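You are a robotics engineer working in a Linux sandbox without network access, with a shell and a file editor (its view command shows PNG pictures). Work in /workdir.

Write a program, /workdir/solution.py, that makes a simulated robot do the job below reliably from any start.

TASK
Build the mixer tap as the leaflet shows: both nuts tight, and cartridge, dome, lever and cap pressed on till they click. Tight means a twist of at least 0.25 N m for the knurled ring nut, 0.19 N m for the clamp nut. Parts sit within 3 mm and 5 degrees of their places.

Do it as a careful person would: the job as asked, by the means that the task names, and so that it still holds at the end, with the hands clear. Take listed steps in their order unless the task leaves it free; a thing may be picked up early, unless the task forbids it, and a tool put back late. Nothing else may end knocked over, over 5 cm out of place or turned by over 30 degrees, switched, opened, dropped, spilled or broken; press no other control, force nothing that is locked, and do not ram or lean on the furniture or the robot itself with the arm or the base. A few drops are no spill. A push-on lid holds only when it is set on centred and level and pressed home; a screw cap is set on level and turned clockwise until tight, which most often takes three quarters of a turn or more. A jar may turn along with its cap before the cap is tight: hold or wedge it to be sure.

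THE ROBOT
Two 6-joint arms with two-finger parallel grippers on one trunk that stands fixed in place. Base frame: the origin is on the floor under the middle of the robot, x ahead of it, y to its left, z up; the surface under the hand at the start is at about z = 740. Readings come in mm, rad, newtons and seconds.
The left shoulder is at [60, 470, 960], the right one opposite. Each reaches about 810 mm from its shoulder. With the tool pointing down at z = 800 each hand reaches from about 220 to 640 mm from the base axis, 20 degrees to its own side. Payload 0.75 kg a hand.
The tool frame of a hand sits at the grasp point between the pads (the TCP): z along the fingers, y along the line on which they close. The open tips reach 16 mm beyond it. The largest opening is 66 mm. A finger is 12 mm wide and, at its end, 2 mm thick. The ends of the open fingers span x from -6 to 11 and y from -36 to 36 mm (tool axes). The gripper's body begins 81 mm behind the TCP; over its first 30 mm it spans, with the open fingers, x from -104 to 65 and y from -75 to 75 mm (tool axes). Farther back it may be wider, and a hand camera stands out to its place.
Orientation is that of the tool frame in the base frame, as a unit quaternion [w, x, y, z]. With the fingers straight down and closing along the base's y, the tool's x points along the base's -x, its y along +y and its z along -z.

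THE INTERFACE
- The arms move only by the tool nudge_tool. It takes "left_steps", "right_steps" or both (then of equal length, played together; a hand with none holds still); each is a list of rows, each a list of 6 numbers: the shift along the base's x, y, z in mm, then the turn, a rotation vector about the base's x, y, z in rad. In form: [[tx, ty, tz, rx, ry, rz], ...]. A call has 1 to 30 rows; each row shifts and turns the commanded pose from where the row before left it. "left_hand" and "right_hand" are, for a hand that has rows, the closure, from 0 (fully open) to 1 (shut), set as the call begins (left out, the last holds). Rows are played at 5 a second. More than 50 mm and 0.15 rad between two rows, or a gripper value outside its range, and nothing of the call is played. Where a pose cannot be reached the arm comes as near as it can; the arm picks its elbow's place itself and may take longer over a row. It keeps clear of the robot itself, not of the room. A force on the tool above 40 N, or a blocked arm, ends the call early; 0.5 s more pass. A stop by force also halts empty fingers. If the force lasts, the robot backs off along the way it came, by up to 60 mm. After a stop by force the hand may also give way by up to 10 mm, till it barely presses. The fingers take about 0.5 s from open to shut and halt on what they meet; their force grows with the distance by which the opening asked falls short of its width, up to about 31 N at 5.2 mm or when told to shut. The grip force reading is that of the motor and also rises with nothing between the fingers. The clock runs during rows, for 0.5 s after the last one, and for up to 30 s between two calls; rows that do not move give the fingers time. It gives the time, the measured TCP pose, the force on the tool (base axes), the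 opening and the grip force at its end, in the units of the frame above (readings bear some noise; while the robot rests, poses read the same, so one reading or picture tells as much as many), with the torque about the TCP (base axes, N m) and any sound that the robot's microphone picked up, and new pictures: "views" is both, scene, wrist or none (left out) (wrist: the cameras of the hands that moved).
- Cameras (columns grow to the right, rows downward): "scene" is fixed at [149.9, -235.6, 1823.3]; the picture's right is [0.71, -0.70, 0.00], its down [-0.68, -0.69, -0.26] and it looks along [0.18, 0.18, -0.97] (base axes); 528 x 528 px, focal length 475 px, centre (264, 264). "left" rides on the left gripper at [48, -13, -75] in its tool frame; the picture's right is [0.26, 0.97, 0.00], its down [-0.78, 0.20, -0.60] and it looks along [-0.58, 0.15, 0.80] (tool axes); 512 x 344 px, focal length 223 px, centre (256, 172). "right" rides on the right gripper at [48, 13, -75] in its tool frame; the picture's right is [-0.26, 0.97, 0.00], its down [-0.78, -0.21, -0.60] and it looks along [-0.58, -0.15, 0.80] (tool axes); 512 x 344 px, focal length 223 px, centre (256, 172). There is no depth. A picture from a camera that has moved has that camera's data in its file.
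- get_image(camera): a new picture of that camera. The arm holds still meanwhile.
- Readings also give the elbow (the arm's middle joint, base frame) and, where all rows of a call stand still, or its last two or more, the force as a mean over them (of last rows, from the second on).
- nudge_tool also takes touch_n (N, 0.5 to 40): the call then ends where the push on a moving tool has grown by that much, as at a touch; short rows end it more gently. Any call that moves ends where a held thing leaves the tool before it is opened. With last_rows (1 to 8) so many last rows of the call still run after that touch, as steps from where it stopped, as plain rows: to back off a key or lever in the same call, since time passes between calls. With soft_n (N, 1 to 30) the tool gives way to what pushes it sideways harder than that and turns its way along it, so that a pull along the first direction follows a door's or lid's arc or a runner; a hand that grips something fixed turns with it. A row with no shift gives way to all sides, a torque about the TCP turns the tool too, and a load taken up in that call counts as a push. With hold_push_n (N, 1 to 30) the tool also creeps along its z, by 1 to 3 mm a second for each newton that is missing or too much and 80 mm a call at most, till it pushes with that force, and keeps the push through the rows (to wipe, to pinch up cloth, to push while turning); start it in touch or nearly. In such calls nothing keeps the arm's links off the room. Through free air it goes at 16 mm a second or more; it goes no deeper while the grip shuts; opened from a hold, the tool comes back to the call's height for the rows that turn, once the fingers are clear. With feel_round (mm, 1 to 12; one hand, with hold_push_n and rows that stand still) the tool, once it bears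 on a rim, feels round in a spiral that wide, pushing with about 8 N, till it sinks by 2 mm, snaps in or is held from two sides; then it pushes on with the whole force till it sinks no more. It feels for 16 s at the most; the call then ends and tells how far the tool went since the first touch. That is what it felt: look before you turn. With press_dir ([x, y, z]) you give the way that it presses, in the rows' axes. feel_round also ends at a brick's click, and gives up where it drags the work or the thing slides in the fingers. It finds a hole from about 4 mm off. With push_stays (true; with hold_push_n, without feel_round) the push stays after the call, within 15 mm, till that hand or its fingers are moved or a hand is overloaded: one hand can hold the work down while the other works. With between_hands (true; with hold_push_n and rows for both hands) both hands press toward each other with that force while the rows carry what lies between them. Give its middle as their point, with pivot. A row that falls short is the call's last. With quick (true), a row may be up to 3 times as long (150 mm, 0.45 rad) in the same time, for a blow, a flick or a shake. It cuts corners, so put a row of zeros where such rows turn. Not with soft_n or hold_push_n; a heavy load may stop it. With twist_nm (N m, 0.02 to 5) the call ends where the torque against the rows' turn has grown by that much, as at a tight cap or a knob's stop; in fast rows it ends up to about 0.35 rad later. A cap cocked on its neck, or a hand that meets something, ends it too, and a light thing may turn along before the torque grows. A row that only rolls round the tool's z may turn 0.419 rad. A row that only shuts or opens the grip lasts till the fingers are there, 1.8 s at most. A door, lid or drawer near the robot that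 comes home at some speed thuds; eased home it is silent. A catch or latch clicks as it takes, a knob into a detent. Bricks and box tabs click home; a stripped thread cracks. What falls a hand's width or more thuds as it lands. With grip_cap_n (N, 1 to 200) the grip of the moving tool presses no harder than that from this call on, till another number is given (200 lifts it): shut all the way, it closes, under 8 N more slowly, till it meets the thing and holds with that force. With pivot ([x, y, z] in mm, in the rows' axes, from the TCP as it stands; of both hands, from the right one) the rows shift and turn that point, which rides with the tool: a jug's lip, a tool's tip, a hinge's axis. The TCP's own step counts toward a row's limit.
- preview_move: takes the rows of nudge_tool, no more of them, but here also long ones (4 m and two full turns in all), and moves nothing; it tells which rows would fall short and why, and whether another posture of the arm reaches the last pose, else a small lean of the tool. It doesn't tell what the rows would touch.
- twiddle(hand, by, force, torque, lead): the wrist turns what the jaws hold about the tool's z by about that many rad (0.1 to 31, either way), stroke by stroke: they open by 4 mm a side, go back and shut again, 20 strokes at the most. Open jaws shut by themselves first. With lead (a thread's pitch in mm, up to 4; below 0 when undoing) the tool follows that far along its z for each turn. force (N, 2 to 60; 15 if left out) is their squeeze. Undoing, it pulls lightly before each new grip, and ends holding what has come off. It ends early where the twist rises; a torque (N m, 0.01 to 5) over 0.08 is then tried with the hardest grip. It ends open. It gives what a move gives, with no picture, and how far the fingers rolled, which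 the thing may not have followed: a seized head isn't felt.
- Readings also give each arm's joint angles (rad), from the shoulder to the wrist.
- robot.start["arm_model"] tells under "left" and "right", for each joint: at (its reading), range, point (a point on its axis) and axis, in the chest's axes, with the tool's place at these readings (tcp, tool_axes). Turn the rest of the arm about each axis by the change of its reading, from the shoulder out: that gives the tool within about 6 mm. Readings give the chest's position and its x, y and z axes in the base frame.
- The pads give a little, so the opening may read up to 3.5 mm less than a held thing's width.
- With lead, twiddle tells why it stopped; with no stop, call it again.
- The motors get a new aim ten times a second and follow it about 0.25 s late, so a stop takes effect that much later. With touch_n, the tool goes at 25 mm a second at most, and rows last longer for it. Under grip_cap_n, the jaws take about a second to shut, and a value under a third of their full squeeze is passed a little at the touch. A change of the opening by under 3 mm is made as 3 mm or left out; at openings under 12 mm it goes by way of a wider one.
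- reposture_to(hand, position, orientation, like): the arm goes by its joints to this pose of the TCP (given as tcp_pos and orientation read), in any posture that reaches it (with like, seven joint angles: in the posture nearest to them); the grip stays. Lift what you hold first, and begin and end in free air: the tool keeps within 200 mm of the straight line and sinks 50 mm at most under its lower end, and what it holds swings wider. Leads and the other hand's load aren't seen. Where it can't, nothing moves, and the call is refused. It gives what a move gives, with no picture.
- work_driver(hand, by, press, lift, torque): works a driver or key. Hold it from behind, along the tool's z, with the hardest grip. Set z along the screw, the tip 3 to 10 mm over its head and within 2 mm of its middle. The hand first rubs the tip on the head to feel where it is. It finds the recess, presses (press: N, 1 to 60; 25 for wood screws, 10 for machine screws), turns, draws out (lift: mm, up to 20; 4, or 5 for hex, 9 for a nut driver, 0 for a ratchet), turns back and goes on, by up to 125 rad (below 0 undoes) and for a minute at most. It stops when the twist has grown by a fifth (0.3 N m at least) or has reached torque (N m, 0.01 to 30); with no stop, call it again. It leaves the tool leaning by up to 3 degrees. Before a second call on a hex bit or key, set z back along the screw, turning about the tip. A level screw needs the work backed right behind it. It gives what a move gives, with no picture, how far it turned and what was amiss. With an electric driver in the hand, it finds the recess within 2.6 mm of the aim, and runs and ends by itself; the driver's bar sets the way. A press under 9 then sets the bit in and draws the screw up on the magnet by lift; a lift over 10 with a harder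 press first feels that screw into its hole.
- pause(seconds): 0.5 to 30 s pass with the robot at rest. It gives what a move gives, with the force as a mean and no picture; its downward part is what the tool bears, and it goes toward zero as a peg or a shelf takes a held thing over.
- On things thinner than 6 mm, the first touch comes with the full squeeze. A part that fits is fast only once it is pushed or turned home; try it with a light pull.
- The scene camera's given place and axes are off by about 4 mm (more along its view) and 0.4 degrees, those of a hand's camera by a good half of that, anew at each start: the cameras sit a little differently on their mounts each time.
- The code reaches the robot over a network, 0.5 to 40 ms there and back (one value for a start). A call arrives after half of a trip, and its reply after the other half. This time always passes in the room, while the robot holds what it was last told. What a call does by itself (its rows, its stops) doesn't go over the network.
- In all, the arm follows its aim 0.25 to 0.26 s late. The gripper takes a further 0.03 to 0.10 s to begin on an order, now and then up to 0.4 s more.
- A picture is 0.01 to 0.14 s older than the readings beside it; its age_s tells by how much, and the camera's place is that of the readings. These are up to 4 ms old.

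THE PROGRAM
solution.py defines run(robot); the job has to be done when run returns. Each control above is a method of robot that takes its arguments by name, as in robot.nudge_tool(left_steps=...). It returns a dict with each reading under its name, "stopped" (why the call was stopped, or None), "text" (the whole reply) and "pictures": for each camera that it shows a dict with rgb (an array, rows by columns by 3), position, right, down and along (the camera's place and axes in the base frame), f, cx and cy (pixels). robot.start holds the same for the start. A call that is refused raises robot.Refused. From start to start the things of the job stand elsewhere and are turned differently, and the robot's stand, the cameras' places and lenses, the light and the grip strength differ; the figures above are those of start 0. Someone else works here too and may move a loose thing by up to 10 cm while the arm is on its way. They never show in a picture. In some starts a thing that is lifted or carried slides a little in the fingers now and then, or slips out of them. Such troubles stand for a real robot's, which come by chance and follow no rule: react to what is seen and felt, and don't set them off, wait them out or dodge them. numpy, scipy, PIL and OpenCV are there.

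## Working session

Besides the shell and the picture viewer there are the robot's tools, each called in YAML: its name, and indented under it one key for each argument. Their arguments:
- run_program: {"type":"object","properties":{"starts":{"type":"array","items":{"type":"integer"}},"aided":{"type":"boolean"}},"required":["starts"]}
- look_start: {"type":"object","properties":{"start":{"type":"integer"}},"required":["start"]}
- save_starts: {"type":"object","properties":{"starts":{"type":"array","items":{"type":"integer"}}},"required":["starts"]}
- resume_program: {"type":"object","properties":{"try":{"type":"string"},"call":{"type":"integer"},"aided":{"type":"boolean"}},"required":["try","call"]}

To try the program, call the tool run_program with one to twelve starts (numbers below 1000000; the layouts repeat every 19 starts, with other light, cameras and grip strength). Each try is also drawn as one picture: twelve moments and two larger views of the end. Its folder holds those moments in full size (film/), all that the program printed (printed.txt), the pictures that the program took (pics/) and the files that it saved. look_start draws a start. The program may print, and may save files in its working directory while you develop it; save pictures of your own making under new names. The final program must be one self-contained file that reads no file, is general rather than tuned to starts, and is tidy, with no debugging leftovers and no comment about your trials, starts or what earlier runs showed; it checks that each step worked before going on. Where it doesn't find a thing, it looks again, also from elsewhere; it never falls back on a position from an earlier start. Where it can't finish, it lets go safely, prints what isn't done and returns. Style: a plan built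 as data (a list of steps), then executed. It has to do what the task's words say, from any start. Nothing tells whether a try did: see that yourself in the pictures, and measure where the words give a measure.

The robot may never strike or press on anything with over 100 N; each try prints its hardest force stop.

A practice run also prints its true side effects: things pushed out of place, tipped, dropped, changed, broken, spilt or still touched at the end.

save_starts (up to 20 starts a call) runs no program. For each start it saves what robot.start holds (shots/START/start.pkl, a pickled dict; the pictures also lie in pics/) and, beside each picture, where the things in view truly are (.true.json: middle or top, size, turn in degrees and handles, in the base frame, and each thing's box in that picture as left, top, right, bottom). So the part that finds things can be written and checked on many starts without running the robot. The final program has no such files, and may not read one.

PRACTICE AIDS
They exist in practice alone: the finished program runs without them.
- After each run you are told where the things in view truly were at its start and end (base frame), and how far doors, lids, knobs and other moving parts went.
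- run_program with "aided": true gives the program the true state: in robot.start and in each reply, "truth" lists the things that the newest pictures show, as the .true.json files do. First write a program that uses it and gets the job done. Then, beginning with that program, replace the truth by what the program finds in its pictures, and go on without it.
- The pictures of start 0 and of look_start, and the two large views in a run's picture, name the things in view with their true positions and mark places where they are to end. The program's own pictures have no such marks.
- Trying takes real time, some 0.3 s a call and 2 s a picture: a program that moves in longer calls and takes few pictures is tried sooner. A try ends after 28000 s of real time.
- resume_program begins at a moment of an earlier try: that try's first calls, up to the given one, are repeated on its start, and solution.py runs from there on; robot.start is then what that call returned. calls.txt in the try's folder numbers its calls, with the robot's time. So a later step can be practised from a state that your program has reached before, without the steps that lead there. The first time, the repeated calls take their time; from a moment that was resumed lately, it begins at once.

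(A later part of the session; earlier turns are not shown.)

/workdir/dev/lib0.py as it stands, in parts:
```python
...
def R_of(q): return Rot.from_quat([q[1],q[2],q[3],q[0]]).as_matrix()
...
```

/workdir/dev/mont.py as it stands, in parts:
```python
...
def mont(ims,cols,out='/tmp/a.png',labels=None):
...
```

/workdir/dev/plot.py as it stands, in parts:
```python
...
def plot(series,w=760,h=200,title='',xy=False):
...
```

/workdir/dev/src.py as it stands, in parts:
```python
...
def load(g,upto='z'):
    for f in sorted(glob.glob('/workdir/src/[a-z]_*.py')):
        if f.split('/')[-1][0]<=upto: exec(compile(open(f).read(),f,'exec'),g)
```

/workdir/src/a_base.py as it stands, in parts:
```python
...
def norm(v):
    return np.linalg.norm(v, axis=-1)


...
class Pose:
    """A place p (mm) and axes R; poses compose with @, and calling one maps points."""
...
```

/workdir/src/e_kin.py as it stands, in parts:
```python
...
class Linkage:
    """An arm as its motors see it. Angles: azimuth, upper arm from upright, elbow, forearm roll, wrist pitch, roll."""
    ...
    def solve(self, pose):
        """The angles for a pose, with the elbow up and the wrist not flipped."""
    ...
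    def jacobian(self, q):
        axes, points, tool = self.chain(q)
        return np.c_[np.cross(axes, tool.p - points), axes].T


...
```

```bash
cd /workdir; cat src/d_vision.py src/e_kin.py src/f_fit.py
```

```text
# ---------------------------------------------------------------- pictures and edges

# One finger in the tool frame, y counted outward from its pad: the blade and the bulge behind it.
FINGER_HULLS = [
    np.array([(x, y, z) for x, z, deep in ((5, 17, 3), (-6, 17, 3), (-28, -53, 27), (12, -29, 27)) for y in (0, deep)], float),
    np.array([(x, y, z) for x, z in ((12, -29), (20, -35), (23, -44), (23, -60), (10, -70), (-28, -53), (-28, -74))
              for y in (0, 27)], float)]


@dataclass
class Edges:
    """Points of a model, and the edges in a picture that they were matched with."""
    points: np.ndarray
    normals: np.ndarray
    targets: np.ndarray
    weights: np.ndarray
    strengths: np.ndarray
    rows: np.ndarray
    sought: float       # the weight of all points that should have shown


class Picture:
    def __init__(self, data):
        self.rgb = data["rgb"]
        self.image = cv2.GaussianBlur(self.rgb.astype(np.float32), (0, 0), 0.7)
        self.f, self.centre = data["f"], np.array([data["cx"], data["cy"]]) - 0.5
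        axes = Rotation.from_matrix(np.c_[data["right"], data["down"], data["along"]]).as_matrix()
        self.camera = self.given = Pose(data["position"], axes)
        self.free = np.ones(self.rgb.shape[:2], np.uint8)

    def mask_fingers(self, tool, opening):
        self.free[:] = 1
        for side, hull in itertools.product((1, -1), FINGER_HULLS):
            corners = self.project(tool((hull + Y * opening / 2) * [1, side, 1]))
            cv2.fillConvexPoly(self.free, cv2.convexHull(corners.astype(np.int32)), 0)
        self.free = cv2.erode(self.free, np.ones((7, 7), np.uint8))

    def project(self, points):
        d = (points - self.camera.p) @ self.camera.R
        return np.clip(self.centre + self.f * d[..., :2] / np.maximum(d[..., 2:], 1e-3), -3000, 3000)

    def sample(self, pixels, image=None):
        """The image's values at any array of pixel places."""
        image = self.image if image is None else image
        flat = pixels.reshape(-1, 2).astype(np.float32)
        padded = np.zeros((len(flat) // 512 + 1, 512, 2), np.float32)
        padded.reshape(-1, 2)[:len(flat)] = flat
        values = cv2.remap(image, padded, None, cv2.INTER_LINEAR, borderMode=cv2.BORDER_CONSTANT)
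        return values.reshape(-1, *image.shape[2:])[:len(flat)].reshape(pixels.shape[:-1] + image.shape[2:])

    def shows(self, pixels):
        inside = np.all((pixels > 3) & (pixels < np.array(self.free.shape[::-1]) - 4), axis=-1)
        return inside & (self.sample(pixels, self.free) > 0)

    def match(self, thing, span, others=()):
        """Seeks, within span pixels across each visible piece of a thing's outline, the best edge."""
        wires, eye = thing.shape.wires, thing.pose.inv(self.camera.p)
        points, out, shown = outline(wires, eye)
        rows = np.flatnonzero(shown & self.shows(self.project(thing.pose(points))))
        rows = rows[~thing.shape.hides(points[rows] + out[rows] * 0.5, eye)]
        points, out = thing.pose(points), out @ thing.pose.R.T
        for other in others:
            if other is not thing and len(rows):
                back = other.pose.inv
                rows = rows[~other.shape.hides(back(points[rows] + out[rows]), back(self.camera.p))]
        points, out, wires = points[rows], out[rows], wires[rows]
        pixels = self.project(points)
        along = self.project(points + wires[:, 3:6] @ thing.pose.R.T * 0.1) - pixels
        weights = np.minimum(norm(along) * 10 * wires[:, 17] / 5, 1)
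        along = unit(along)
        normals = along[:, ::-1] * [1, -1]
        normals *= np.sign(((self.project(points + out * 0.1) - pixels) * normals).sum(1, keepdims=True))
        steps = np.arange(-span - 1, span + 1.1, 0.5)
        grid = pixels[:, None] + normals[:, None] * steps[:, None]
        profile = sum(self.sample(grid + along[:, None] * k) for k in (-1.5, 0, 1.5)) / 3
        slope, steps, tint = profile[:, :-2] - profile[:, 2:], steps[1:-1], wires[:, None, 12:15]
        rise = np.where(norm(tint) > 0, (slope * tint).sum(2), norm(slope))
        peak = (rise[:, 1:-1] >= rise[:, :-2]) & (rise[:, 1:-1] > rise[:, 2:])
        merit = rise[:, 1:-1] * peak * np.exp(-(steps[1:-1] / span) ** 2)
        best, each = merit.argmax(1) + 1, np.arange(len(rows))
        before, at, after = (rise[each, best + k] for k in (-1, 0, 1))
        offset = steps[best] + np.clip(0.25 * (before - after) / np.minimum(before - 2 * at + after, -1e-6), -0.5, 0.5)
        targets = pixels + normals * offset[:, None]
        good = (merit[each, best - 1] > 0) & (at > 3.5) & self.shows(targets)
        trust = weights * at ** 2 / (at ** 2 + 36)
        return Edges(points[good], normals[good], targets[good], trust[good], at[good], rows[good], weights.sum())

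    def misfit(self, points, edges, scale):
        """The edges' distances from the points (pixels), their robust weights, and the pixels per mm of shift."""
        miss = ((edges.targets - self.project(points)) * edges.normals).sum(1)
        d = (points - self.camera.p) @ self.camera.R
        pull = self.f / d[:, 2:] * np.c_[edges.normals, -(edges.normals * d[:, :2]).sum(1) / d[:, 2]]
        return miss, edges.weights * 0.3 / (scale ** 2 + miss ** 2), pull @ self.camera.R.T


# ---------------------------------------------------------------- kinematics

class Linkage:
    """An arm as its motors see it. Angles: azimuth, upper arm from upright, elbow, forearm roll, wrist pitch, roll."""

    REAL = [0, 1, 3, 4, 5, 6]

    def __init__(self, model, chest):
        points, axes = np.array(model["point"]), np.array(model["axis"])
        self.shoulder = points[1] + chest
        self.upper, self.fore, self.hand = (norm(b - a) for a, b in
                                            ((points[1], points[3]), (points[3], points[5]), (points[5], model["tcp"])))
        mirror = np.sign(axes[0, 2])
        self.signs = np.array([mirror, 1, 1, mirror, 1, mirror])
        crank = math.radians(angle(Z, points[3] - points[1])) - model["at"][1]
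        self.zeros = np.array([0, crank, -crank, 0, 0, 0])
        self.limits = np.sort([self.angles(side) for side in np.array(model["range"]).T], axis=0)

    def angles(self, readings):
        return np.array(readings)[self.REAL] * self.signs + self.zeros

    def chain(self, q):
        """Each joint's axis and a point on it, and the tool's pose."""
        R, p, axes, points = np.eye(3), self.shoulder, [], []
        for axis, value, length in zip((Z, Y, Y, Z, Y, Z), q, (0, self.upper, self.fore, 0, self.hand, 0)):
            axes.append(R @ axis)
            points.append(p)
            R = R @ turn(axis * value)
            p = p + R[:, 2] * length
        return np.array(axes), np.array(points), Pose(p, R)

    def stretch(self, pose):
        """How far the wrist is from the shoulder, short of the arm's full length (mm, below 0 out of reach)."""
        return self.upper + self.fore - norm(pose.p - self.hand * pose.z - self.shoulder)

    def solve(self, pose):
        """The angles for a pose, with the elbow up and the wrist not flipped."""
        x, y, z = pose.p - self.hand * pose.z - self.shoulder
        d = min(math.hypot(x, y, z), self.upper + self.fore - 1e-3)
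        azimuth, lean = math.atan2(y, x), math.atan2(math.hypot(x, y), z)
        at_shoulder, at_wrist = (math.acos(np.clip((a * a + d * d - b * b) / (2 * a * d), -1, 1))
                                 for a, b in ((self.upper, self.fore), (self.fore, self.upper)))
        M = (turn(Z * azimuth) @ turn(Y * (lean + at_wrist))).T @ pose.R
        return np.array([azimuth, lean - at_shoulder, at_shoulder + at_wrist, math.atan2(M[1, 2], M[0, 2]),
                         math.acos(np.clip(M[2, 2], -1, 1)), math.atan2(M[2, 1], -M[2, 0])])

    def jacobian(self, q):
        axes, points, tool = self.chain(q)
        return np.c_[np.cross(axes, tool.p - points), axes].T


class Calibration:
    """How the true arm differs from its readings: joint zeros, the seat of its base, the seat of its camera."""

    SPREAD = np.r_[np.radians([2.2] * 6), 12, 12, 4, np.radians([0.5] * 2), 2.5, 2.5, 4, np.radians([0.25] * 3)]

    def __init__(self, linkage):
        self.linkage = linkage
        self.values = np.zeros(len(self.SPREAD))

    def correction(self, q):
        """Takes what is read at the angles q to where it truly is."""
        axes, points, _ = self.linkage.chain(q)
        fix = Pose()
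        for axis, point, zero in zip(axes[::-1], points[::-1], self.values[5::-1]):
            fix = fix.turned(turn(axis * zero), point)
        return fix.turned(turn([*self.values[9:11], 0]), self.linkage.shoulder).shifted(self.values[6:9])

    def true(self, read):
        return self.correction(self.linkage.solve(read)) @ read

    def angles(self, true):
        """The readings at which the tool is truly at this pose."""
        seat = Pose().turned(turn([*self.values[9:11], 0]), self.linkage.shoulder).shifted(self.values[6:9])
        return self.linkage.solve(seat.inv @ true) - self.values[:6]

    def place(self, picture):
        """Puts a hand camera's picture where it was truly taken."""
        fix = self.correction(picture.angles)
        picture.camera = fix @ picture.given @ Pose(self.values[11:14], turn(self.values[14:]))
        picture.tool = fix @ picture.read

    def slopes(self, picture, points, pull, riding):
        """How the pixels follow each value; points that ride with the hand follow the camera's seat alone."""
        axes, pivots, _ = self.linkage.chain(picture.angles + self.values[:6])
        camera = picture.camera
        joints = [(pull * np.cross(axis, points - pivot)).sum(1) for axis, pivot in zip(axes, pivots)]
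        arm = np.c_[np.transpose(joints), pull, np.cross(points - self.linkage.shoulder, pull)[:, :2]]
        return -np.c_[arm * (not riding), pull @ camera.R, np.cross(points - camera.p, pull) @ camera.R]


# ---------------------------------------------------------------- fitting models to pictures

ON_A_SURFACE = (15, 15, 0.3, 0.2, 0.2, 15)      # how far a pose may be off: x, y, z in mm, turns about them in degrees


def stiffness(spread):
    return np.diag(1 / np.r_[spread[:3], np.radians(spread[3:])] ** 2)


def nudged(pose, step):
    return Pose(pose.p + step[:3], turn(step[3:]) @ pose.R)


def offset(pose, origin):
    return np.r_[pose.p - origin.p, turn_of(pose.R @ origin.R.T)]


def finger_shape(opening):
    """The outline of the two blades near their tips, in the tool frame."""
    wires = []
    for side in (1, -1):
        for a, b, out in FINGER_EDGES:
            a, b = ((np.array(end) + Y * opening / 2) * [1, side, 1] for end in (a, b))
            wires += line(a, b, np.array(out) * [1, side, 1], 0 * Z, DARK, CREASE_ALWAYS, step=2.0)
    return Shape(wires)


def agreement(picture, edges, within=0.9):
    """The weight of the matched edges that lie on the model's outline."""
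    miss = picture.misfit(edges.points, edges, 1)[0]
    return (edges.weights * np.exp(-(miss / within) ** 4)).sum()


def fit(thing, pictures, spread, spans=(6, 4, 3, 2), others=(), guess=None):
    """Moves a thing onto its edges in the pictures. Returns the share of its outline that was found there."""
    guess = thing.pose if guess is None else guess
    prior = spread if np.ndim(spread) == 2 else stiffness(spread)
    for span in spans:
        matched, back = [(p, p.match(thing, span, others)) for p in pictures], thing.pose.inv
        local = [back(edges.points) for _, edges in matched]
        for _ in range(3):
            normal, push = prior.copy(), -prior @ offset(thing.pose, guess)
            for (picture, edges), points in zip(matched, local):
                edges.points = thing.pose(points)
                miss, weight, pull = picture.misfit(edges.points, edges, max(0.4, span * 0.2))
                slopes = np.c_[pull, np.cross(edges.points - thing.pose.p, pull)]
                normal += slopes.T @ (slopes * weight[:, None])
                push += slopes.T @ (weight * miss)
            thing.pose = nudged(thing.pose, np.linalg.solve(normal, push))
    for (_, edges), points in zip(matched, local):
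        edges.points = thing.pose(points)
    return sum(agreement(*m) for m in matched) / (sum(edges.sought for _, edges in matched) + 3)
```

```bash
cd /workdir; cat dev/cal2.py dev/lib0.py dev/mont.py dev/src.py tr.py dev/plot.py; cat solution.py; sed -n 1,60p dev/ba.py; cat dev/cal0.py
```

```text
import sys,pickle,os; sys.path.insert(0,'/workdir/dev')
import src; src.load(globals(),'f')
from mont import *; from lib0 import R_of
np.set_printoptions(precision=2,suppress=True,linewidth=200)
def calibrate(cal,pics,fixed,loose,spans):
    n=len(cal.values); guesses=[t.pose for t,_ in loose]; things=fixed+[t for t,_ in loose]
    for span in spans:
        M=[]
        for p in pics:
            cal.place(p) if span<15 else 0
            for t in things: e=p.match(t,span,things); M.append((p,t,e,t.pose.inv(e.points)))
        for it in range(3):
            N=np.zeros((n+6*len(loose),)*2); g=np.zeros(len(N)); N[:n,:n]=np.diag(cal.SPREAD**-2.); g[:n]=-cal.values/cal.SPREAD**2
            for k,(t,s) in enumerate(loose): i=slice(n+6*k,n+6*k+6); N[i,i]=stiffness(s); g[i]=-N[i,i]@offset(t.pose,guesses[k])
            for p in pics: cal.place(p)
            for p,t,e,loc in M:
                if not len(loc): continue
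                P=t.pose(loc); miss,w,pull=p.misfit(P,e,max(.4,span*.2) if it or span<15 else 20); J=np.zeros((len(w),len(N))); J[:,:n]=cal.slopes(p,P,pull,False)
                k=things.index(t)-len(fixed)
                if k>=0: J[:,n+6*k:n+6*k+6]=np.c_[pull,np.cross(P-t.pose.p,pull)]
                N+=J.T@(J*w[:,None]); g+=J.T@(w*miss)
            d=np.linalg.solve(N,g); cal.values=cal.values+d[:n]
            for k,(t,s) in enumerate(loose): t.pose=nudged(t.pose,d[n+6*k:n+6*k+6])
    for p in pics: cal.place(p)
    return np.linalg.inv(N)[:n,:n],np.mean(np.concatenate([abs(p.misfit(t.pose(l),e,1)[0])<.5 for p,t,e,l in M]))
def pic_of(r,h,link):
    p=Picture(r['pictures'][h]); p.read=Pose(r[h+'_tcp_pos'],R_of(r[h+'_orientation'])); p.angles=link.solve(p.read); p.opening=r[h+'_gripper_width']; p.mask_fingers(p.read,p.opening); return p
if __name__=='__main__':
    import ba,v0,cal0
    out={}
    for run in('005_start8','005_start7','004_start12','004_start14','004_start0'):
        L=pickle.load(open(f'../runs/{run}/log.pkl','rb')); truth=[t for t in L[1][1]['truth'] if 'size' in t]; b=np.array([t for t in truth if t['name']=='tap body'][0]['centre'])
        for h in HANDS:
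            link=Linkage(L[0][1]['arm_model'][h],np.array([0,0,960.])); cal=Calibration(link); rs=[r for t,r in L[1:] if h in r['pictures'] and t not in('leaf','grip','open')]
            pics=[pic_of(r,h,link) for r in rs]; x=cal0.coarse([v0.View(r,h) for r in rs],b)
            for p in pics: p.camera=p.given@Pose(x[3:],turn(np.radians(x[:3]))); p.free=cv2.erode(p.free,np.ones((9,9),np.uint8))
            T=[Thing(t.name,BOARD if t.name=='board' else SHAPES[t.name],Pose(t.pose.p,t.pose.R)) for t in ba.things_of(truth,b)]
            body=[t for t in T if t.name=='body']
            calibrate(cal,pics,T[:1]+body,[],(20,14,12,10,8,6,4))
            C,inl=calibrate(cal,pics,T[:1],[(t,(2,2,.5,.3,.3,2)) for t in T[1:]],(4,3,3,2,2))
            v=cal.values; print(run,h,np.degrees(v[:6]),v[6:9],np.degrees(v[9:11]),v[11:14],np.degrees(v[14:]),'sd mount',np.sqrt(np.diag(C))[11:14],'inl %.2f'%inl)
            print('    ',' '.join('%s %.2f'%(t.name[:6],t.pose.p[2]) for t in T[1:]),'body',body[0].pose.p)
            for p in pics: del p.image
            out[run,h]=(v,[(p.rgb,p.f,(p.tool.inv@p.camera).p,(p.tool.inv@p.camera).R) for p in pics])
    pickle.dump(out,open('/tmp/cal2.pkl','wb'))
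import numpy as np, os, sys, time, pickle
from scipy.spatial.transform import Rotation as Rot
np.set_printoptions(precision=1,suppress=True,linewidth=200)
def R_of(q): return Rot.from_quat([q[1],q[2],q[3],q[0]]).as_matrix()
def rot(v): return Rot.from_rotvec(v).as_matrix()
def rvec(R): return Rot.from_matrix(R).as_rotvec()
def Rz(d): return rot([0,0,np.radians(d)])
def Ry(d): return rot([0,np.radians(d),0])
def Rx(d): return rot([np.radians(d),0,0])
D=np.diag([-1.,1,-1])
SH={'left':np.array([60,470,960.]),'right':np.array([60,-470,960.])}
CAM={'left':np.array([48,-13,-75.]),'right':np.array([48,13,-75.])}
def ori(yaw,tilt=0): return Rz(yaw)@Ry(-tilt)@D
def reach(h,p,R): return np.linalg.norm(np.array(p)-200*R[:,2]-SH[h])
def az(h,p): return np.degrees(np.arctan2(p[1]-SH[h][1],p[0]-SH[h][0]))
class B:
    def __init__(s,robot):
        s.r=robot; st=s.last=robot.start
        s.cmd={h:[np.array(st[h+'_tcp_pos']),R_of(st[h+'_orientation'])] for h in('left','right')}
        s.log=[]; s.truth={}
        s.note(st,'start')
    def note(s,r,tag):
        s.last=r
        for t in r.get('truth',[]) or []:
            if 'centre' in t:
                n=t['name']
                s.truth[n]=t
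        if r.get('pictures'): s.log.append((tag,{k:v for k,v in r.items()}))
        return r
    def save(s): pickle.dump(s.log,open('log.pkl','wb'))
    def pose(s,h): return np.array(s.last[h+'_tcp_pos']),R_of(s.last[h+'_orientation'])
    def go(s,h,p,R=None,views='none',tag='',v=40,quiet=False,hold=2,**kw):
        p0,R0=s.cmd[h]; p=np.array(p,float); R=R0 if R is None else R
        if reach(h,p,R)>601: print('UNREACHABLE',h,p,reach(h,p,R)); return None
        rv=rvec(R@R0.T)
        n=int(max(1,np.ceil(np.linalg.norm(p-p0)/v),np.ceil(np.linalg.norm(rv)/0.13)))
        rows=[list((p-p0)/n)+list(rv/n)]*n+[[0]*6]*hold
        while len(rows)>30:
            s.r.nudge_tool(**{h+'_steps':rows[:20]},**kw); rows=rows[20:]
        r=s.r.nudge_tool(**{h+'_steps':rows},views=views,**kw)
        s.cmd[h]=[p,R]; s.note(r,tag)
        ex=[l for l in r['text'].split('\n') if not l.startswith(('clock','left_','right_','chest','left joints','right joints'))]
        if not quiet or ex: print('go',tag,h,p.round(),'err',np.array(r[h+'_tcp_pos'])-p,np.degrees(rvec(R_of(r[h+'_orientation'])@R.T)),'F',r[h+'_wrist_force'],'w',r[h+'_gripper_width'],r['stopped'] or '',' '.join(ex)[:400])
        return r
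    def pic(s,c,tag=''):
        r=s.r.get_image(camera=c); 
        s.log.append((tag,{**s.last,**r})); return r
BOX=np.array([[-32,32,-77,77,-200,-72],[-118,-30,-32,32,-160,-78],[25,68,-32,32,-110,-60],[-28,24,31,62,-75,-28],[-28,24,-62,-31,-75,-28],[-18,12,31,50,-28,-5],[-18,12,-50,-31,-28,-5],[-10,6,31,42,-5,17],[-10,6,-42,-31,-5,17]],float)
def clear(p,R,X):
    L=(X-p)@R; d=np.maximum(np.maximum(BOX[:,None,0::2]-L,L-BOX[:,None,1::2]),0)
    return np.linalg.norm(d,axis=2).min()
def cloud(truth):
    X=[]
    for t in truth:
        if 'centre' not in t or 'size' not in t or 'board' in t['name']: continue
        c=np.array(t['centre']); 
        if t['name']=='tap body':
            X+=[[c[0]+22*np.cos(a),c[1]+22*np.sin(a),z] for a in np.arange(0,6.3,.5) for z in np.arange(760,885,8)]
        elif t['name']=='leaflet':
            Z=Rz(t['yaw']+90)
            X+=[c+Z@[-96+135*s,y,-132+265*s] for s in np.linspace(0,1,25) for y in np.linspace(-210,210,30)]
        else:
            Z=Rz(t['yaw']); s=t['size']; z=t['foot_top_z'][1]
            X+=[[*(c+Z@[a*s[0]/2,b*s[1]/2,0])[:2],z] for a in np.linspace(-.8,.8,5) for b in np.linspace(-.9,.9,9)]
    return np.array(X)
import pickle,sys,numpy as np,cv2
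def mont(ims,cols,out='/tmp/a.png',labels=None):
    h=max(i.shape[0] for i in ims);w=max(i.shape[1] for i in ims)
    rows=(len(ims)+cols-1)//cols
    M=np.zeros((rows*h,cols*w,3),np.uint8)
    for k,i in enumerate(ims):
        i=np.ascontiguousarray(i)
        if labels: cv2.putText(i,str(labels[k]),(3,14),0,0.5,(255,255,0),1)
        M[k//cols*h:k//cols*h+i.shape[0],k%cols*w:k%cols*w+i.shape[1]]=i
    cv2.imwrite(out,M[...,::-1])
def crop(rgb,u,v,w,h,s,gam=0.7,flip=True):
    M=np.float32([[s,0,-s*(u-w/2)+(s-1)/2],[0,s,-s*(v-h/2)+(s-1)/2]])
    o=cv2.warpAffine(rgb,M,(int(w*s),int(h*s)),flags=cv2.INTER_CUBIC)
    o=(255*(o/255.)**gam).astype(np.uint8)
    return o[::-1,::-1] if flip else o
import glob
def load(g,upto='z'):
    for f in sorted(glob.glob('/workdir/src/[a-z]_*.py')):
        if f.split('/')[-1][0]<=upto: exec(compile(open(f).read(),f,'exec'),g)
import json,sys,glob,numpy as np,pickle
def load(s):
    T={}
    for c in ['scene','left','right']:
        for t in json.load(open(f'shots/{s}/pics/000_{c}.true.json'))['things']:
            T[(t['name'],tuple(t.get('centre',t.get('top',[0]))))]=t
    return list(T.values())
if __name__=='__main__':
    A={}
    for s in range(19):
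        T=load(s)
        b=[t for t in T if t['name']=='tap body'][0]
        for t in T:
            A.setdefault(t['name'],[]).append((s,t,b))
    for n,L in A.items():
        print(n,len(L),L[0][1].get('size'), set(k for _,t,_ in L for k in t)-{'name','centre','size','yaw','tilt','foot_top_z','box'})
        if n in('tap body',):
            print('  ',' '.join('%d:(%d,%d,%d y%d)'%(s,*t['centre'],t['yaw']) for s,t,b in L))
        elif n in ('base ring','base seal','slide ring','swivel spout','limiter ring','knurled ring nut','tap cartridge','clamp nut','dome cover','mixer lever','lever cap','leaflet','tap parts board','fudge box'):
            print('  ',' '.join('%d:(%d,%d,%d y%d t%d)'%(s,t['centre'][0]-b['centre'][0],t['centre'][1]-b['centre'][1],t['centre'][2],t['yaw'],t['tilt']) for s,t,b in L))
import numpy as np,cv2
def plot(series,w=760,h=200,title='',xy=False):
    im=np.full((h,w,3),255,np.uint8); S=[np.asarray(s,float) for s in series]
    if not xy: S=[np.c_[np.arange(len(s)),s] for s in S]
    A=np.concatenate(S); lo,hi=A.min(0),A.max(0); hi=np.maximum(hi,lo+1e-6)
    f=lambda s:np.c_[5+(s[:,0]-lo[0])/(hi[0]-lo[0])*(w-10),h-5-(s[:,1]-lo[1])/(hi[1]-lo[1])*(h-10)].astype(np.int32)
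    cv2.polylines(im,[f(np.array([[lo[0],0],[hi[0],0]]))],0,(200,200,200))
    for s,c in zip(S,((220,0,0),(0,0,220),(0,150,0),(0,0,0))):
        cv2.polylines(im,[f(s)],0,c)
        for p in f(s): cv2.circle(im,tuple(p),2,c,-1)
    cv2.putText(im,'%s [%.2f..%.2f] x[%.2f..%.2f]'%(title,lo[1],hi[1],lo[0],hi[0]),(5,14),0,.45,(0,0,0)); return im
import sys; sys.path.insert(0,'/workdir/dev')
from lib0 import *
def run(robot):
    b=B(robot); rng=np.random.default_rng(0); h='right'; D_=[]
    b.go('left',[250,450,1050],D,quiet=True)
    for base,R in (([420,-150,950],ori(40,0)),([350,-350,850],ori(-20,20))):
        base=np.array(base,float)
        b.go(h,base+[0,0,40],R,quiet=True)
        seq=[np.zeros(3)]*3
        for ax in range(3):
            for s in (1,2,3,4,5,6,7,8,7,6,5,4,3,2,1,0,-1,-2,-3,-4): seq.append(np.eye(3)[ax]*s)
        for k in range(25): seq.append(rng.normal(size=3)*6)
        for d in seq:
            r=b.go(h,base+d,R,quiet=True,hold=1 if len(D_)%2 else 1); D_.append((base+d,R,r))
        for k in range(8):
            r=robot.pause(seconds=1); D_.append((base+d,R,r))
    pickle.dump((robot.start['arm_model'],D_),open('d.pkl','wb'))
import sys,pickle,os
sys.path.insert(0,'/workdir/dev')
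for f in 'a_base b_shapes c_models d_vision'.split(): exec(compile(open(f'/workdir/src/{f}.py').read(),f,'exec'))
import cal1, cal0, v0
from mont import *
from lib0 import R_of
np.set_printoptions(precision=2,suppress=True,linewidth=200)
NM={'tap body':'body','swivel spout':'spout','knurled ring nut':'ring nut','tap cartridge':'cartridge','dome cover':'dome','mixer lever':'lever','lever cap':'cap'}
H={'base seal':5,'base ring':12,'slide ring':7,'spout':62,'ring nut':12,'cartridge':69,'clamp nut':21,'limiter ring':8,'dome':32,'lever':27,'cap':11,'body':128}
def things_of(truth,b):
    T=[Thing('board',BOARD,Pose([b[0]-25,b[1],756]))]; T[0].sig=np.full(6,1e-3)
    for t in truth:
        n=NM.get(t['name'],t['name'])
        if n not in SHAPES: continue
        c=np.array(t['centre']); R=about(Z,t['yaw']+90); flat=t['tilt']==0
        if n=='spout': c=c+R@[86,0,0]
        if n=='lever': c=c+R@[44,0,0]
        th=Thing(n,SHAPES[n],Pose([c[0],c[1],763 if n in('base seal','slide ring') else 756],R)); th.sig=np.array([.4,.4,.05,1e-3,1e-3,.01])
        if n=='body': th.sig[:]=1e-3
        if n in('spout','lever'): th.sig[3:5]=.01
        if not flat: continue
        T.append(th)
    return T
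def loadrun(run,init=None):
    L=pickle.load(open(f'../runs/{run}/log.pkl','rb')); truth={}
    for t,r in L:
        for x in r.get('truth',[]):
            if 'size' in x and not any(y['name']==x['name'] and norm(np.subtract(x['centre'],y['centre']))<5 for y in truth.values()): truth[len(truth)]=x
    b=np.array([t for t in truth.values() if t['name']=='tap body'][0]['centre']); T=things_of(truth.values(),b); arms=[]
    for h in HANDS:
        am=L[0][1]['arm_model'][h]; vs=[v0.View(r,h) for t,r in L[1:] if h in r['pictures'] and t not in('leaf','grip','open')]
        for v in vs:
            v.A,v.P,tcp,Rt=cal1.chain(am,v.q); v.tau=cal1.torques(v.A,v.P,tcp,Rt); v.e=np.zeros(6); v.pic=Picture(v.r['pictures'][h]); v.pic.mask_fingers(Pose(v.tcp,v.Rt),v.w); v.pic.free=cv2.erode(v.pic.free,np.ones((9,9),np.uint8))
            F=np.array(v.r[h+'_mean force']); M=np.array(v.r[h+'_torque']); v.fr=np.array([v.A[i]@(M+np.cross(tcp-v.P[i],F)/1000) for i in range(6)])
        x=cal0.coarse(vs,b)
        for v in vs: v.pos,v.R=v.pos0+v.R0@x[3:],v.R0@turn(np.radians(x[:3]))
        th,mt,_=cal1.solve(vs,b,'',np.full(6,.1),(20,16,12,12,8)); th,mt,sd=cal1.solve(vs,b,'t',np.full(6,.3),(10,8,6,4,3,2),th,mt)
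        for v in vs: del v.img,v.r
        arms.append(dict(vs=vs,th=np.r_[th,mt],name=run+h))
    return T,arms
def ba(sets,spans,feat,sq,geo=True):
    # parameters: wires | per set: things | per arm: theta | per view: e
    shapes={'board':BOARD,**SHAPES}; wi={}; n=0; sig=[]; val=[]
    for k,s in shapes.items():
        m=s.wire_of.max()+1; wi[k]=n; n+=2*m; sig+=[1.5 if geo else 1e-3]*2*m
        if not hasattr(s,'d'): s.d=np.zeros((m,2)); s.w0=s.wires.copy()
    for k in range(8): sig[2*k]=sig[2*k+1]=.3 if geo else 1e-3
    for T,arms in sets:
        for t in T: t.i=n; n+=6; sig+=list(t.sig); t.x=getattr(t,'x',np.zeros(6)); t.p0=getattr(t,'p0',t.pose)
        for a in arms:
            sg=np.r_[feat(a['vs'][0])[1],[.2]*3,2,2,4]; a['i']=n; n+=len(sg); sig+=list(sg)
            th=np.zeros(len(sg)); m=min(len(sg),len(a['th']))-6; th[:m]=a['th'][:m]; th[-6:]=a['th'][-6:]; a['th']=th
    sig=np.array(sig)
    for sp in spans:
        x=np.zeros(n)
        for k,s in shapes.items(): x[wi[k]:wi[k]+s.d.size]=s.d.ravel()
        for T,arms in sets:
            for t in T: x[t.i:t.i+6]=t.x
            for a in arms: x[a['i']:a['i']+len(a['th'])]=a['th']
        Hh=np.diag(1/sig**2); g=-x/sig**2; st={}; cost=0
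from v0 import *
import sys
from tr import load
def model(b,eye,things):
    G=[]
    P,T=box(b+[-25,0,0],210,680,740,756,eye,6); G.append((P,T,1))
    P,T=box(b,119,149,756,766,eye,4,True); G.append((P,T,-1))
    for dx,dy in((-75,210),(25,210)):
        P,T=circle(np.array([b[0]+dx,b[1]+dy,770]),27,30); far=((P-[b[0]+dx,b[1]+dy,770])*(P-eye))[:,:2].sum(1)>0
        P[~far,2]=763.5; G.append((P,T,-1))
    P,T=circle(np.array([b[0],b[1],884]),20,30); far=((P-[b[0],b[1],884])*(P-eye))[:,:2].sum(1)>0
    G.append((P[far],T[far],0))
    return np.concatenate([g[0] for g in G]),np.concatenate([g[1] for g in G]),np.concatenate([np.full(len(g[0]),g[2]) for g in G]),np.concatenate([np.full(len(g[0]),k) for k,g in enumerate(G)])
def coarse(vs,b):
    best=[]
    data=[]
    for v in vs:
        P,T,sg,id=model(b,v.pos,None); g=cv2.GaussianBlur(np.log(v.img.mean(2)+10),(0,0),2.5)
        gx,gy=cv2.Sobel(g,5,1,0),cv2.Sobel(g,5,0,1)
        uv,z=v.proj(P); t=v.proj(P+T*.1)[0]-uv; t/=np.linalg.norm(t,axis=1)[:,None]+1e-9; n=np.c_[t[:,1],-t[:,0]]
        k=(z>10)&(np.abs(uv-v.c)<[300,210]).all(1)
        data.append((v,P[k],-n[k]*sg[k,None],np.dstack([gx,gy])*v.mask[...,None]))
    def sc(x):
        s=0
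        for v,P,n,G in data:
            uv,z=v.proj(P,v.pos0+v.R0@x[3:],v.R0@rot(np.radians(x[:3]))); uv=np.clip(uv,-99,999).astype(np.float32)
            g=cv2.remap(G,uv[None,:,0],uv[None,:,1],cv2.INTER_LINEAR)[0]
            s+=np.clip((g*n).sum(1),0,.4).sum()
        return s
    X=[np.array([a,b_,c,0,0,0.]) for a in np.arange(-7,7.1,1.4) for b_ in np.arange(-7,7.1,1.4) for c in(-4,-2,0,2,4)]
    x=max(X,key=sc); rng=np.random.default_rng(0); s=sc(x)
    for i in range(600):
        y=x+rng.normal(size=6)*[.5,.5,.5,2,2,2]*rng.uniform(.2,1); t=sc(y)
        if t>s: x,s=y,t
    return x
def refine(v,b,x0,spans=(14,9,5,3,2)):
    x=x0.copy()
    def pose(x): return v.pos0+v.R0@x[3:],v.R0@rot(np.radians(x[:3]))
    for sp in spans:
        v.pos,v.R=pose(x); P,T,sg,id=model(b,v.pos,None); tg,n,good,st=v.find(P,T,sp,-sg)
        f=lambda x:np.r_[((v.proj(P[good],*pose(x))[0]-tg[good])*n[good]).sum(1)/(sp*.2)*.6,(x-x0)/[3,3,3,8,8,8]]
        r=least_squares(f,x,loss='cauchy'); x=r.x
    v.pos,v.R=pose(x); v.x=x; v.res=r.fun[:-6]*sp*.2/.6; v.dbg=(P,tg[good]); v.cov=np.linalg.inv(r.jac.T@r.jac); v.id=id[good]
if __name__=='__main__':
    out={}
    for s in(12,14,0):
        L=pickle.load(open(f'../runs/004_start{s}/log.pkl','rb')); b=np.array([t for t in L[0][1]['truth'] if t['name']=='tap body'][0]['centre'])
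        for h in('left','right'):
            vs=[View(r,h) for t,r in L if t=='cal' and h in r['pictures']]
            x0=coarse(vs,b); print(s,h,x0)
            for v in vs: refine(v,b,x0)
            print(' med',np.median([v.x for v in vs],0),'std',np.std([v.x for v in vs],0),'inl',np.array([(abs(v.res)<.7).mean() for v in vs]))
            out[s,h]=vs
    pickle.dump(out,open('/tmp/cal.pkl','wb'))
    mont([draw(v,[v.dbg[0]],1,uvs=[v.dbg[1]]) for v in out[12,'left'][:5]+out[14,'right'][:4]],3)
```

```bash
cd /workdir; ls shots/0 shots/0/*; ls runs/006_start12; cat shots/0/pics/*scene*.true.json | head -c 3000
```

```text
shots/0/start.pkl

shots/0:
pics
start.pkl

shots/0/pics:
000_left.json
000_left.png
000_left.true.json
000_right.json
000_right.png
000_right.true.json
000_scene.json
000_scene.png
000_scene.true.json
calls.txt
d.pkl
film
film.png
pics
printed.txt
solution.py
{"time_s": 0.0, "things": [{"name": "base seal", "centre": [366.0, 76.0, 765.0], "size": [56.0, 56.0, 5.0], "yaw": -90.0, "tilt": 0, "foot_top_z": [763.0, 768.0], "box": [225, 215, 249, 238]}, {"name": "base ring", "centre": [325.0, -28.0, 762.0], "size": [59.0, 59.0, 12.0], "yaw": 146.0, "tilt": 0, "foot_top_z": [756.0, 768.0], "box": [243, 256, 269, 282]}, {"name": "slide ring", "centre": [366.0, 161.0, 766.0], "size": [55.0, 55.0, 7.0], "yaw": -90.0, "tilt": 0, "foot_top_z": [763.0, 770.0], "box": [201, 191, 224, 213]}, {"name": "swivel spout", "centre": [580.0, -307.0, 761.0], "size": [56.0, 228.0, 62.0], "yaw": 88.0, "tilt": 90, "foot_top_z": [724.0, 798.0], "box": [376, 233, 465, 314]}, {"name": "slide ring", "centre": [466.0, 161.0, 766.0], "size": [55.0, 55.0, 7.0], "yaw": -90.0, "tilt": 0, "foot_top_z": [763.0, 770.0], "box": [231, 164, 254, 186]}, {"name": "limiter ring", "centre":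 [386.0, -169.0, 760.0], "size": [32.0, 32.0, 8.0], "yaw": -84.0, "tilt": 0, "foot_top_z": [756.0, 764.0], "box": [311, 286, 321, 300]}, {"name": "knurled ring nut", "centre": [313.0, 279.0, 757.0], "size": [56.0, 56.0, 12.0], "yaw": 123.0, "tilt": 25, "foot_top_z": [736.0, 778.0], "box": [153, 174, 175, 198]}, {"name": "tap cartridge", "centre": [408.0, -366.0, 773.0], "size": [35.0, 35.0, 69.0], "yaw": 178.0, "tilt": 90, "foot_top_z": [756.0, 791.0], "box": [379, 332, 408, 360]}, {"name": "clamp nut", "centre": [438.0, 303.0, 761.0], "size": [49.0, 49.0, 21.0], "yaw": 111.0, "tilt": 29, "foot_top_z": [737.0, 786.0], "box": [184, 140, 204, 156]}, {"name": "dome cover", "centre": [300.0, -117.0, 768.0], "size": [56.0, 56.0, 32.0], "yaw": 166.0, "tilt": 32, "foot_top_z": [737.0, 799.0], "box": [263, 289, 290, 316]}, {"name": "mixer lever", "centre": [348.0, -283.0, 769.0], "size": [44.0, 132.0, 27.0], "yaw": 0.0, "tilt": 0, "foot_top_z": [756.0, 783.0], "box": [319, 316, 338, 339]}, {"name": "lever cap", "centre": [301.0, -187.0, 753.0], "size": [24.0, 24.0, 11.0], "yaw": -45.0, "tilt": 53, "foot_top_z": [736.0, 769.0], "box": [292, 320, 304, 331]}, {"name": "tap body", "centre": [441.0, -49.0, 820.0], "size": [150.0, 120.0, 128.0], "yaw": -90.0, "tilt": 0, "foot_top_z": [756.0, 884.0], "box": [257, 202, 318, 281]}, {"name": "tap parts board", "centre": [416.0, -49.0, 760.0], "size": [680.0, 210.0, 40.0], "yaw": -90.0, "tilt": 0, "foot_top_z": [740.0, 780.0], "box": [161, 129, 429, 377]}, {"name": "fudge box", "centre": [446.0, -462.0, 749.0], "size": [82.0, 42.0, 18.0], "yaw": -3.0, "tilt": 0, "foot_top_z": [740.0, 758.0], "box": [412, 348, 454, 388]}, {"name": "leaflet", "centre": [737.0, -109.0, 873.0], "size": [420.0, 193.0, 265.0], "yaw": -79.0, "tilt": 0, "foot_top_z":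 [740.0, 1005.0], "box": [306, 49, 528, 256]}]}
```

View /workdir/start0/pics/000_scene.png

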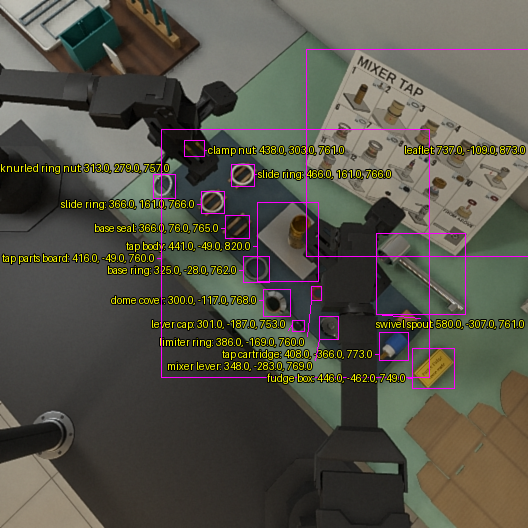

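```bash
cd /workdir/dev; export OMP_NUM_THREADS=1 OPENBLAS_NUM_THREADS=1; python3 - <<'E'
import re
s=open('cal2.py').read()
s=s.replace("truth=[t for t in L[1][1]['truth'] if 'size' in t]; b=","truth=alltruth(L); b=")
s=s.replace("if __name__=='__main__':","""def alltruth(L):
    T=[]
    for t,r in L:
        for x in r.get('truth',[]):
            if 'size' in x and not any(y['name']==x['name'] and norm(np.subtract(x['centre'],y['centre']))<5 for y in T): T.append(x)
    return T
if __name__=='__main__':""")
open('cal2.py','w').write(s)
E
time python3 cal2.py
```

```text
005_start8 left [ 0.26 -0.02  0.44 -0.78 -2.36  0.43] [-6.6  -0.18  0.55] [ 0.05 -0.16] [ 0.25 -1.19 -0.27] [-0.01 -0.16 -0.06] sd mount [0.22 0.1  0.07] inl 0.78
     base s 763.04 base r 756.27 slide  762.95 spout 756.15 slide  763.07 ring n 755.89 dome 755.97 lever 755.90 cap 756.06 body 755.77 body [491.11 -99.18 755.77]
005_start8 right [ 0.23 -0.05  0.12 -0.88  1.61  4.72] [5.59 0.74 0.42] [-0.17  0.02] [ 0.27  0.48 -1.61] [-0.1   0.01 -0.09] sd mount [0.21 0.08 0.07] inl 0.72
     base s 763.05 base r 756.09 slide  763.12 spout 755.83 slide  763.06 ring n 755.91 dome 756.21 lever 756.13 cap 756.29 body 755.69 body [491.09 -98.76 755.69]
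005_start7 left [ 0.53 -0.19  0.1  -1.65  0.2  -1.68] [1.27 0.33 0.4 ] [0.11 0.09] [ 1.53 -1.91  3.39] [ 0.    0.02 -0.03] sd mount [0.21 0.09 0.07] inl 0.78
     base s 763.03 base r 756.21 slide  762.87 spout 756.05 slide  762.97 limite 756.33 cartri 755.70 clamp  755.86 dome 756.06 lever 755.94 body 755.79 body [491.1  -98.98 755.79]
005_start7 right [ 0.14 -0.36 -0.37 -0.47  1.04  1.31] [ 1.17 -0.01 -1.05] [-0.05  0.48] [2.9  2.54 3.08] [ 0.17  0.21 -0.04] sd mount [0.19 0.08 0.05] inl 0.70
     base s 762.67 base r 756.03 slide  763.21 spout 755.92 slide  763.14 limite 756.00 cartri 755.74 clamp  755.82 dome 756.16 lever 756.35 body 755.67 body [491.08 -99.12 755.67]
004_start12 left [ 0.66 -0.49  0.97 -2.34  0.73 -4.42] [6.23 2.7  0.19] [-0.11 -0.13] [ 3.8  -0.72 -6.34] [ 0.09 -0.06 -0.19] sd mount [0.24 0.12 0.08] inl 0.81
     base s 762.86 base r 756.05 slide  762.97 spout 756.05 slide  763.24 limite 756.11 ring n 755.57 clamp  755.86 dome 755.93 lever 756.02 cap 755.97 body 755.59 body [441.03 -99.12 755.59]
004_start12 right [-0.51 -0.07 -0.85  2.09 -1.46 -1.22] [-11.03  -2.94  -3.89] [0.23 0.05] [0.18 0.74 0.75] [ 0.19 -0.    0.07] sd mount [0.22 0.12 0.11] inl 0.59
     base s 762.10 base r 756.01 slide  763.20 spout 755.75 slide  763.38 limite 756.19 ring n 755.95 clamp  755.88 dome 755.84 lever 756.04 cap 756.70 body 756.41 body [440.38 -99.35 756.41]
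004_start14 left [ 1.38  0.64 -0.02 -4.34 -1.59  0.85] [-7.34  3.04 -2.23] [ 0.01 -1.  ] [1.37 0.94 4.26] [ 0.23 -0.01  0.07] sd mount [0.22 0.13 0.09] inl 0.77
     base s 762.68 base r 756.21 slide  763.29 spout 755.95 slide  763.77 limite 756.00 dome 755.84 body 755.79 body [490.47 -98.89 755.79]
004_start14 right [ 0.6   0.28 -0.4  -1.62 -0.92 -1.54] [-6.22  0.38 -1.86] [-0.01 -0.25] [-0.03 -0.49 -3.38] [-0.02  0.15  0.08] sd mount [0.24 0.14 0.12] inl 0.65
     base s 762.26 base r 756.03 slide  763.49 spout 755.73 slide  763.34 limite 756.04 dome 755.81 body 756.24 body [490.54 -99.32 756.24]
004_start0 left [ 0.41  0.37  0.14 -1.23  0.91  2.  ] [ 3.47  0.79 -1.04] [-0.1  -0.68] [ 0.66  1.4  -2.23] [ 0.05 -0.04  0.07] sd mount [0.23 0.09 0.08] inl 0.77
     base s 762.92 base r 755.86 slide  763.02 slide  763.30 limite 756.45 lever 756.17 body 755.78 body [440.88 -48.99 755.78]
004_start0 right [ 0.39 -0.25 -0.12 -1.22 -0.04 -0.5 ] [-1.53  0.52 -1.31] [-0.06  0.05] [-2.62  1.44 -0.69] [0.19 0.03 0.02] sd mount [0.23 0.13 0.1 ] inl 0.72
     base s 762.75 base r 756.04 slide  762.98 slide  763.40 limite 756.61 lever 755.84 body 755.95 body [440.86 -49.33 755.95]
real	1m14.334s
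user	1m12.370s
sys	0m1.816s
```

```bash
cd /workdir/dev; export OMP_NUM_THREADS=1 OPENBLAS_NUM_THREADS=1; cat > k0.py <<'E'
import sys,pickle; sys.path.insert(0,'/workdir/dev')
import src; src.load(globals(),'e')
from lib0 import R_of
from plot import plot; from mont import mont
np.set_printoptions(precision=3,suppress=True,linewidth=200)
am,D=pickle.load(open('../runs/006_start12/d.pkl','rb')); h='right'
link=Linkage(am[h],np.array([0,0,960.]))
print(D[5][2].keys()); print(D[5][2]['text']); print(D[-1][2]['text'])
E=[];T=[];Q=[]
for p,R,r in D:
    q=link.solve(Pose(r[h+'_tcp_pos'],R_of(r[h+'_orientation']))); c=link.solve(Pose(p,R)); J=link.jacobian(q); J[:3]/=1000
    F=r.get(h+'_mean force',r[h+'_wrist_force'])
    E.append(c-q); T.append(J.T@np.r_[F,r[h+'_torque']]); Q.append(q)
E=np.array(E);T=np.array(T); n=len(E)//2
ims=[]
for j in range(6):
    for s in(slice(0,n),slice(n,None)):
        A=np.c_[E[s,j],np.ones(n)]; x,*_=np.linalg.lstsq(A,T[s,j],rcond=None); print(j,x,np.std(A@x-T[s,j]),T[s,j].min(),T[s,j].max())
    ims.append(plot([np.c_[np.degrees(E[:n,j]),T[:n,j]],np.c_[np.degrees(E[n:,j]),T[n:,j]]],w=400,h=260,title='q%d'%j,xy=True))
mont(ims,3)
E
python3 k0.py
```

```text
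dict_keys(['stopped', 'text', 'clock', 'left_tcp_pos', 'left_orientation', 'left_wrist_force', 'left_torque', 'left_gripper_width', 'left_finger_force', 'left_joint angles', 'left_elbow', 'right_tcp_pos', 'right_orientation', 'right_wrist_force', 'right_torque', 'right_gripper_width', 'right_finger_force', 'right_joint angles', 'right_elbow', "right joints allow a turn about the tool's z of", 'chest position', 'chest axes', 'pictures'])
clock: 10.8
left_tcp_pos: [252.3, 448.7, 1055.9]
left_orientation: [0.0, 0.001, 1.0, -0.007]
left_wrist_force: [4.1, -1.1, 0.7]
left_torque: [0.02, -0.14, 0.0]
left_gripper_width: 66.0
left_finger_force: 0.0
left_joint angles: [0.096, -0.552, 0.0, 2.093, 0.014, 1.6, 0.094]
left_elbow: [-46.0, 480.0, 1247.1]
right_tcp_pos: [420.7, -151.9, 948.4]
right_orientation: [-0.005, -0.34, 0.94, 0.003]
right_wrist_force: [-8.5, -7.6, -2.9]
right_torque: [0.16, -0.24, 0.0]
right_gripper_width: 66.0
right_finger_force: 0.1
right_joint angles: [0.719, 0.464, 0.0, 1.285, 0.009, 1.401, 0.023]
right_elbow: [200.8, -346.0, 1202.1]
right joints allow a turn about the tool's z of: [2.967, -2.967]
chest position: [0.0, -0.1, 960.1]
chest axes: [[1.0, 0.0, 0.0], [0.0, 1.0, 0.0], [0.0, 0.0, 1.0]]
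clock: 195.1
left_tcp_pos: [250.7, 449.3, 1056.2]
left_orientation: [0.0, 0.0, 1.0, -0.007]
left_wrist_force: [0.4, 0.8, -0.2]
left_mean force: [0.04, -0.04, 0.0]
left_torque: [-0.02, 0.04, 0.01]
left_gripper_width: 66.0
left_finger_force: 0.2
left_joint angles: [0.093, -0.559, 0.0, 2.096, 0.014, 1.602, 0.093]
left_elbow: [-48.0, 479.9, 1245.9]
right_tcp_pos: [346.4, -355.2, 856.1]
right_orientation: [0.17, 0.169, 0.97, -0.032]
right_wrist_force: [2.3, 1.3, -4.1]
right_mean force: [2.48, 1.44, -4.11]
right_torque: [0.12, -0.12, 0.05]
right_gripper_width: 66.0
right_finger_force: 0.1
right_joint angles: [0.557, -0.016, 0.0, 2.393, -0.494, 0.606, 1.288]
right_elbow: [107.0, -441.1, 1260.9]
chest position: [0.0, -0.1, 960.1]
chest axes: [[1.0, 0.0, 0.0], [0.0, 1.0, 0.0], [0.0, 0.0, 1.0]]
0 [-40.253   0.199] 0.20538329586104428 -0.7813000000000001 0.6562100000000004
0 [-21.012   0.017] 0.28201340679679626 -0.7643100000000003 0.74071
1 [15.656  0.45 ] 0.9738858927369497 -1.6824794666767924 2.1318985618071298
1 [-55.936   0.867] 0.6457002758544547 -1.4683805158010161 1.9709639228057334
2 [-304.036   -0.923] 1.3035412014839975 -3.9131434361886996 3.9692133516768466
2 [-244.086   -2.23 ] 0.6035515313607556 -2.6017221722205837 2.69028755694587
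3 [-17.899  -0.201] 0.10012544550339784 -0.35135137832279095 0.1795311677997748
3 [ 8.933 -0.005] 0.14562216367811154 -0.2449299525195632 0.3219286728102617
4 [274.373   1.145] 1.1372178366490597 -2.869947028151463 2.4119536804424055
4 [-2.583 -0.164] 0.7664126902793502 -1.6716021636542129 1.3369046844918433
5 [-3.658  0.015] 0.021552288764119243 -0.05767327613257305 0.06743271142797384
5 [ 5.243 -0.007] 0.04118494200345117 -0.07884086695479828 0.09570054104634287
```

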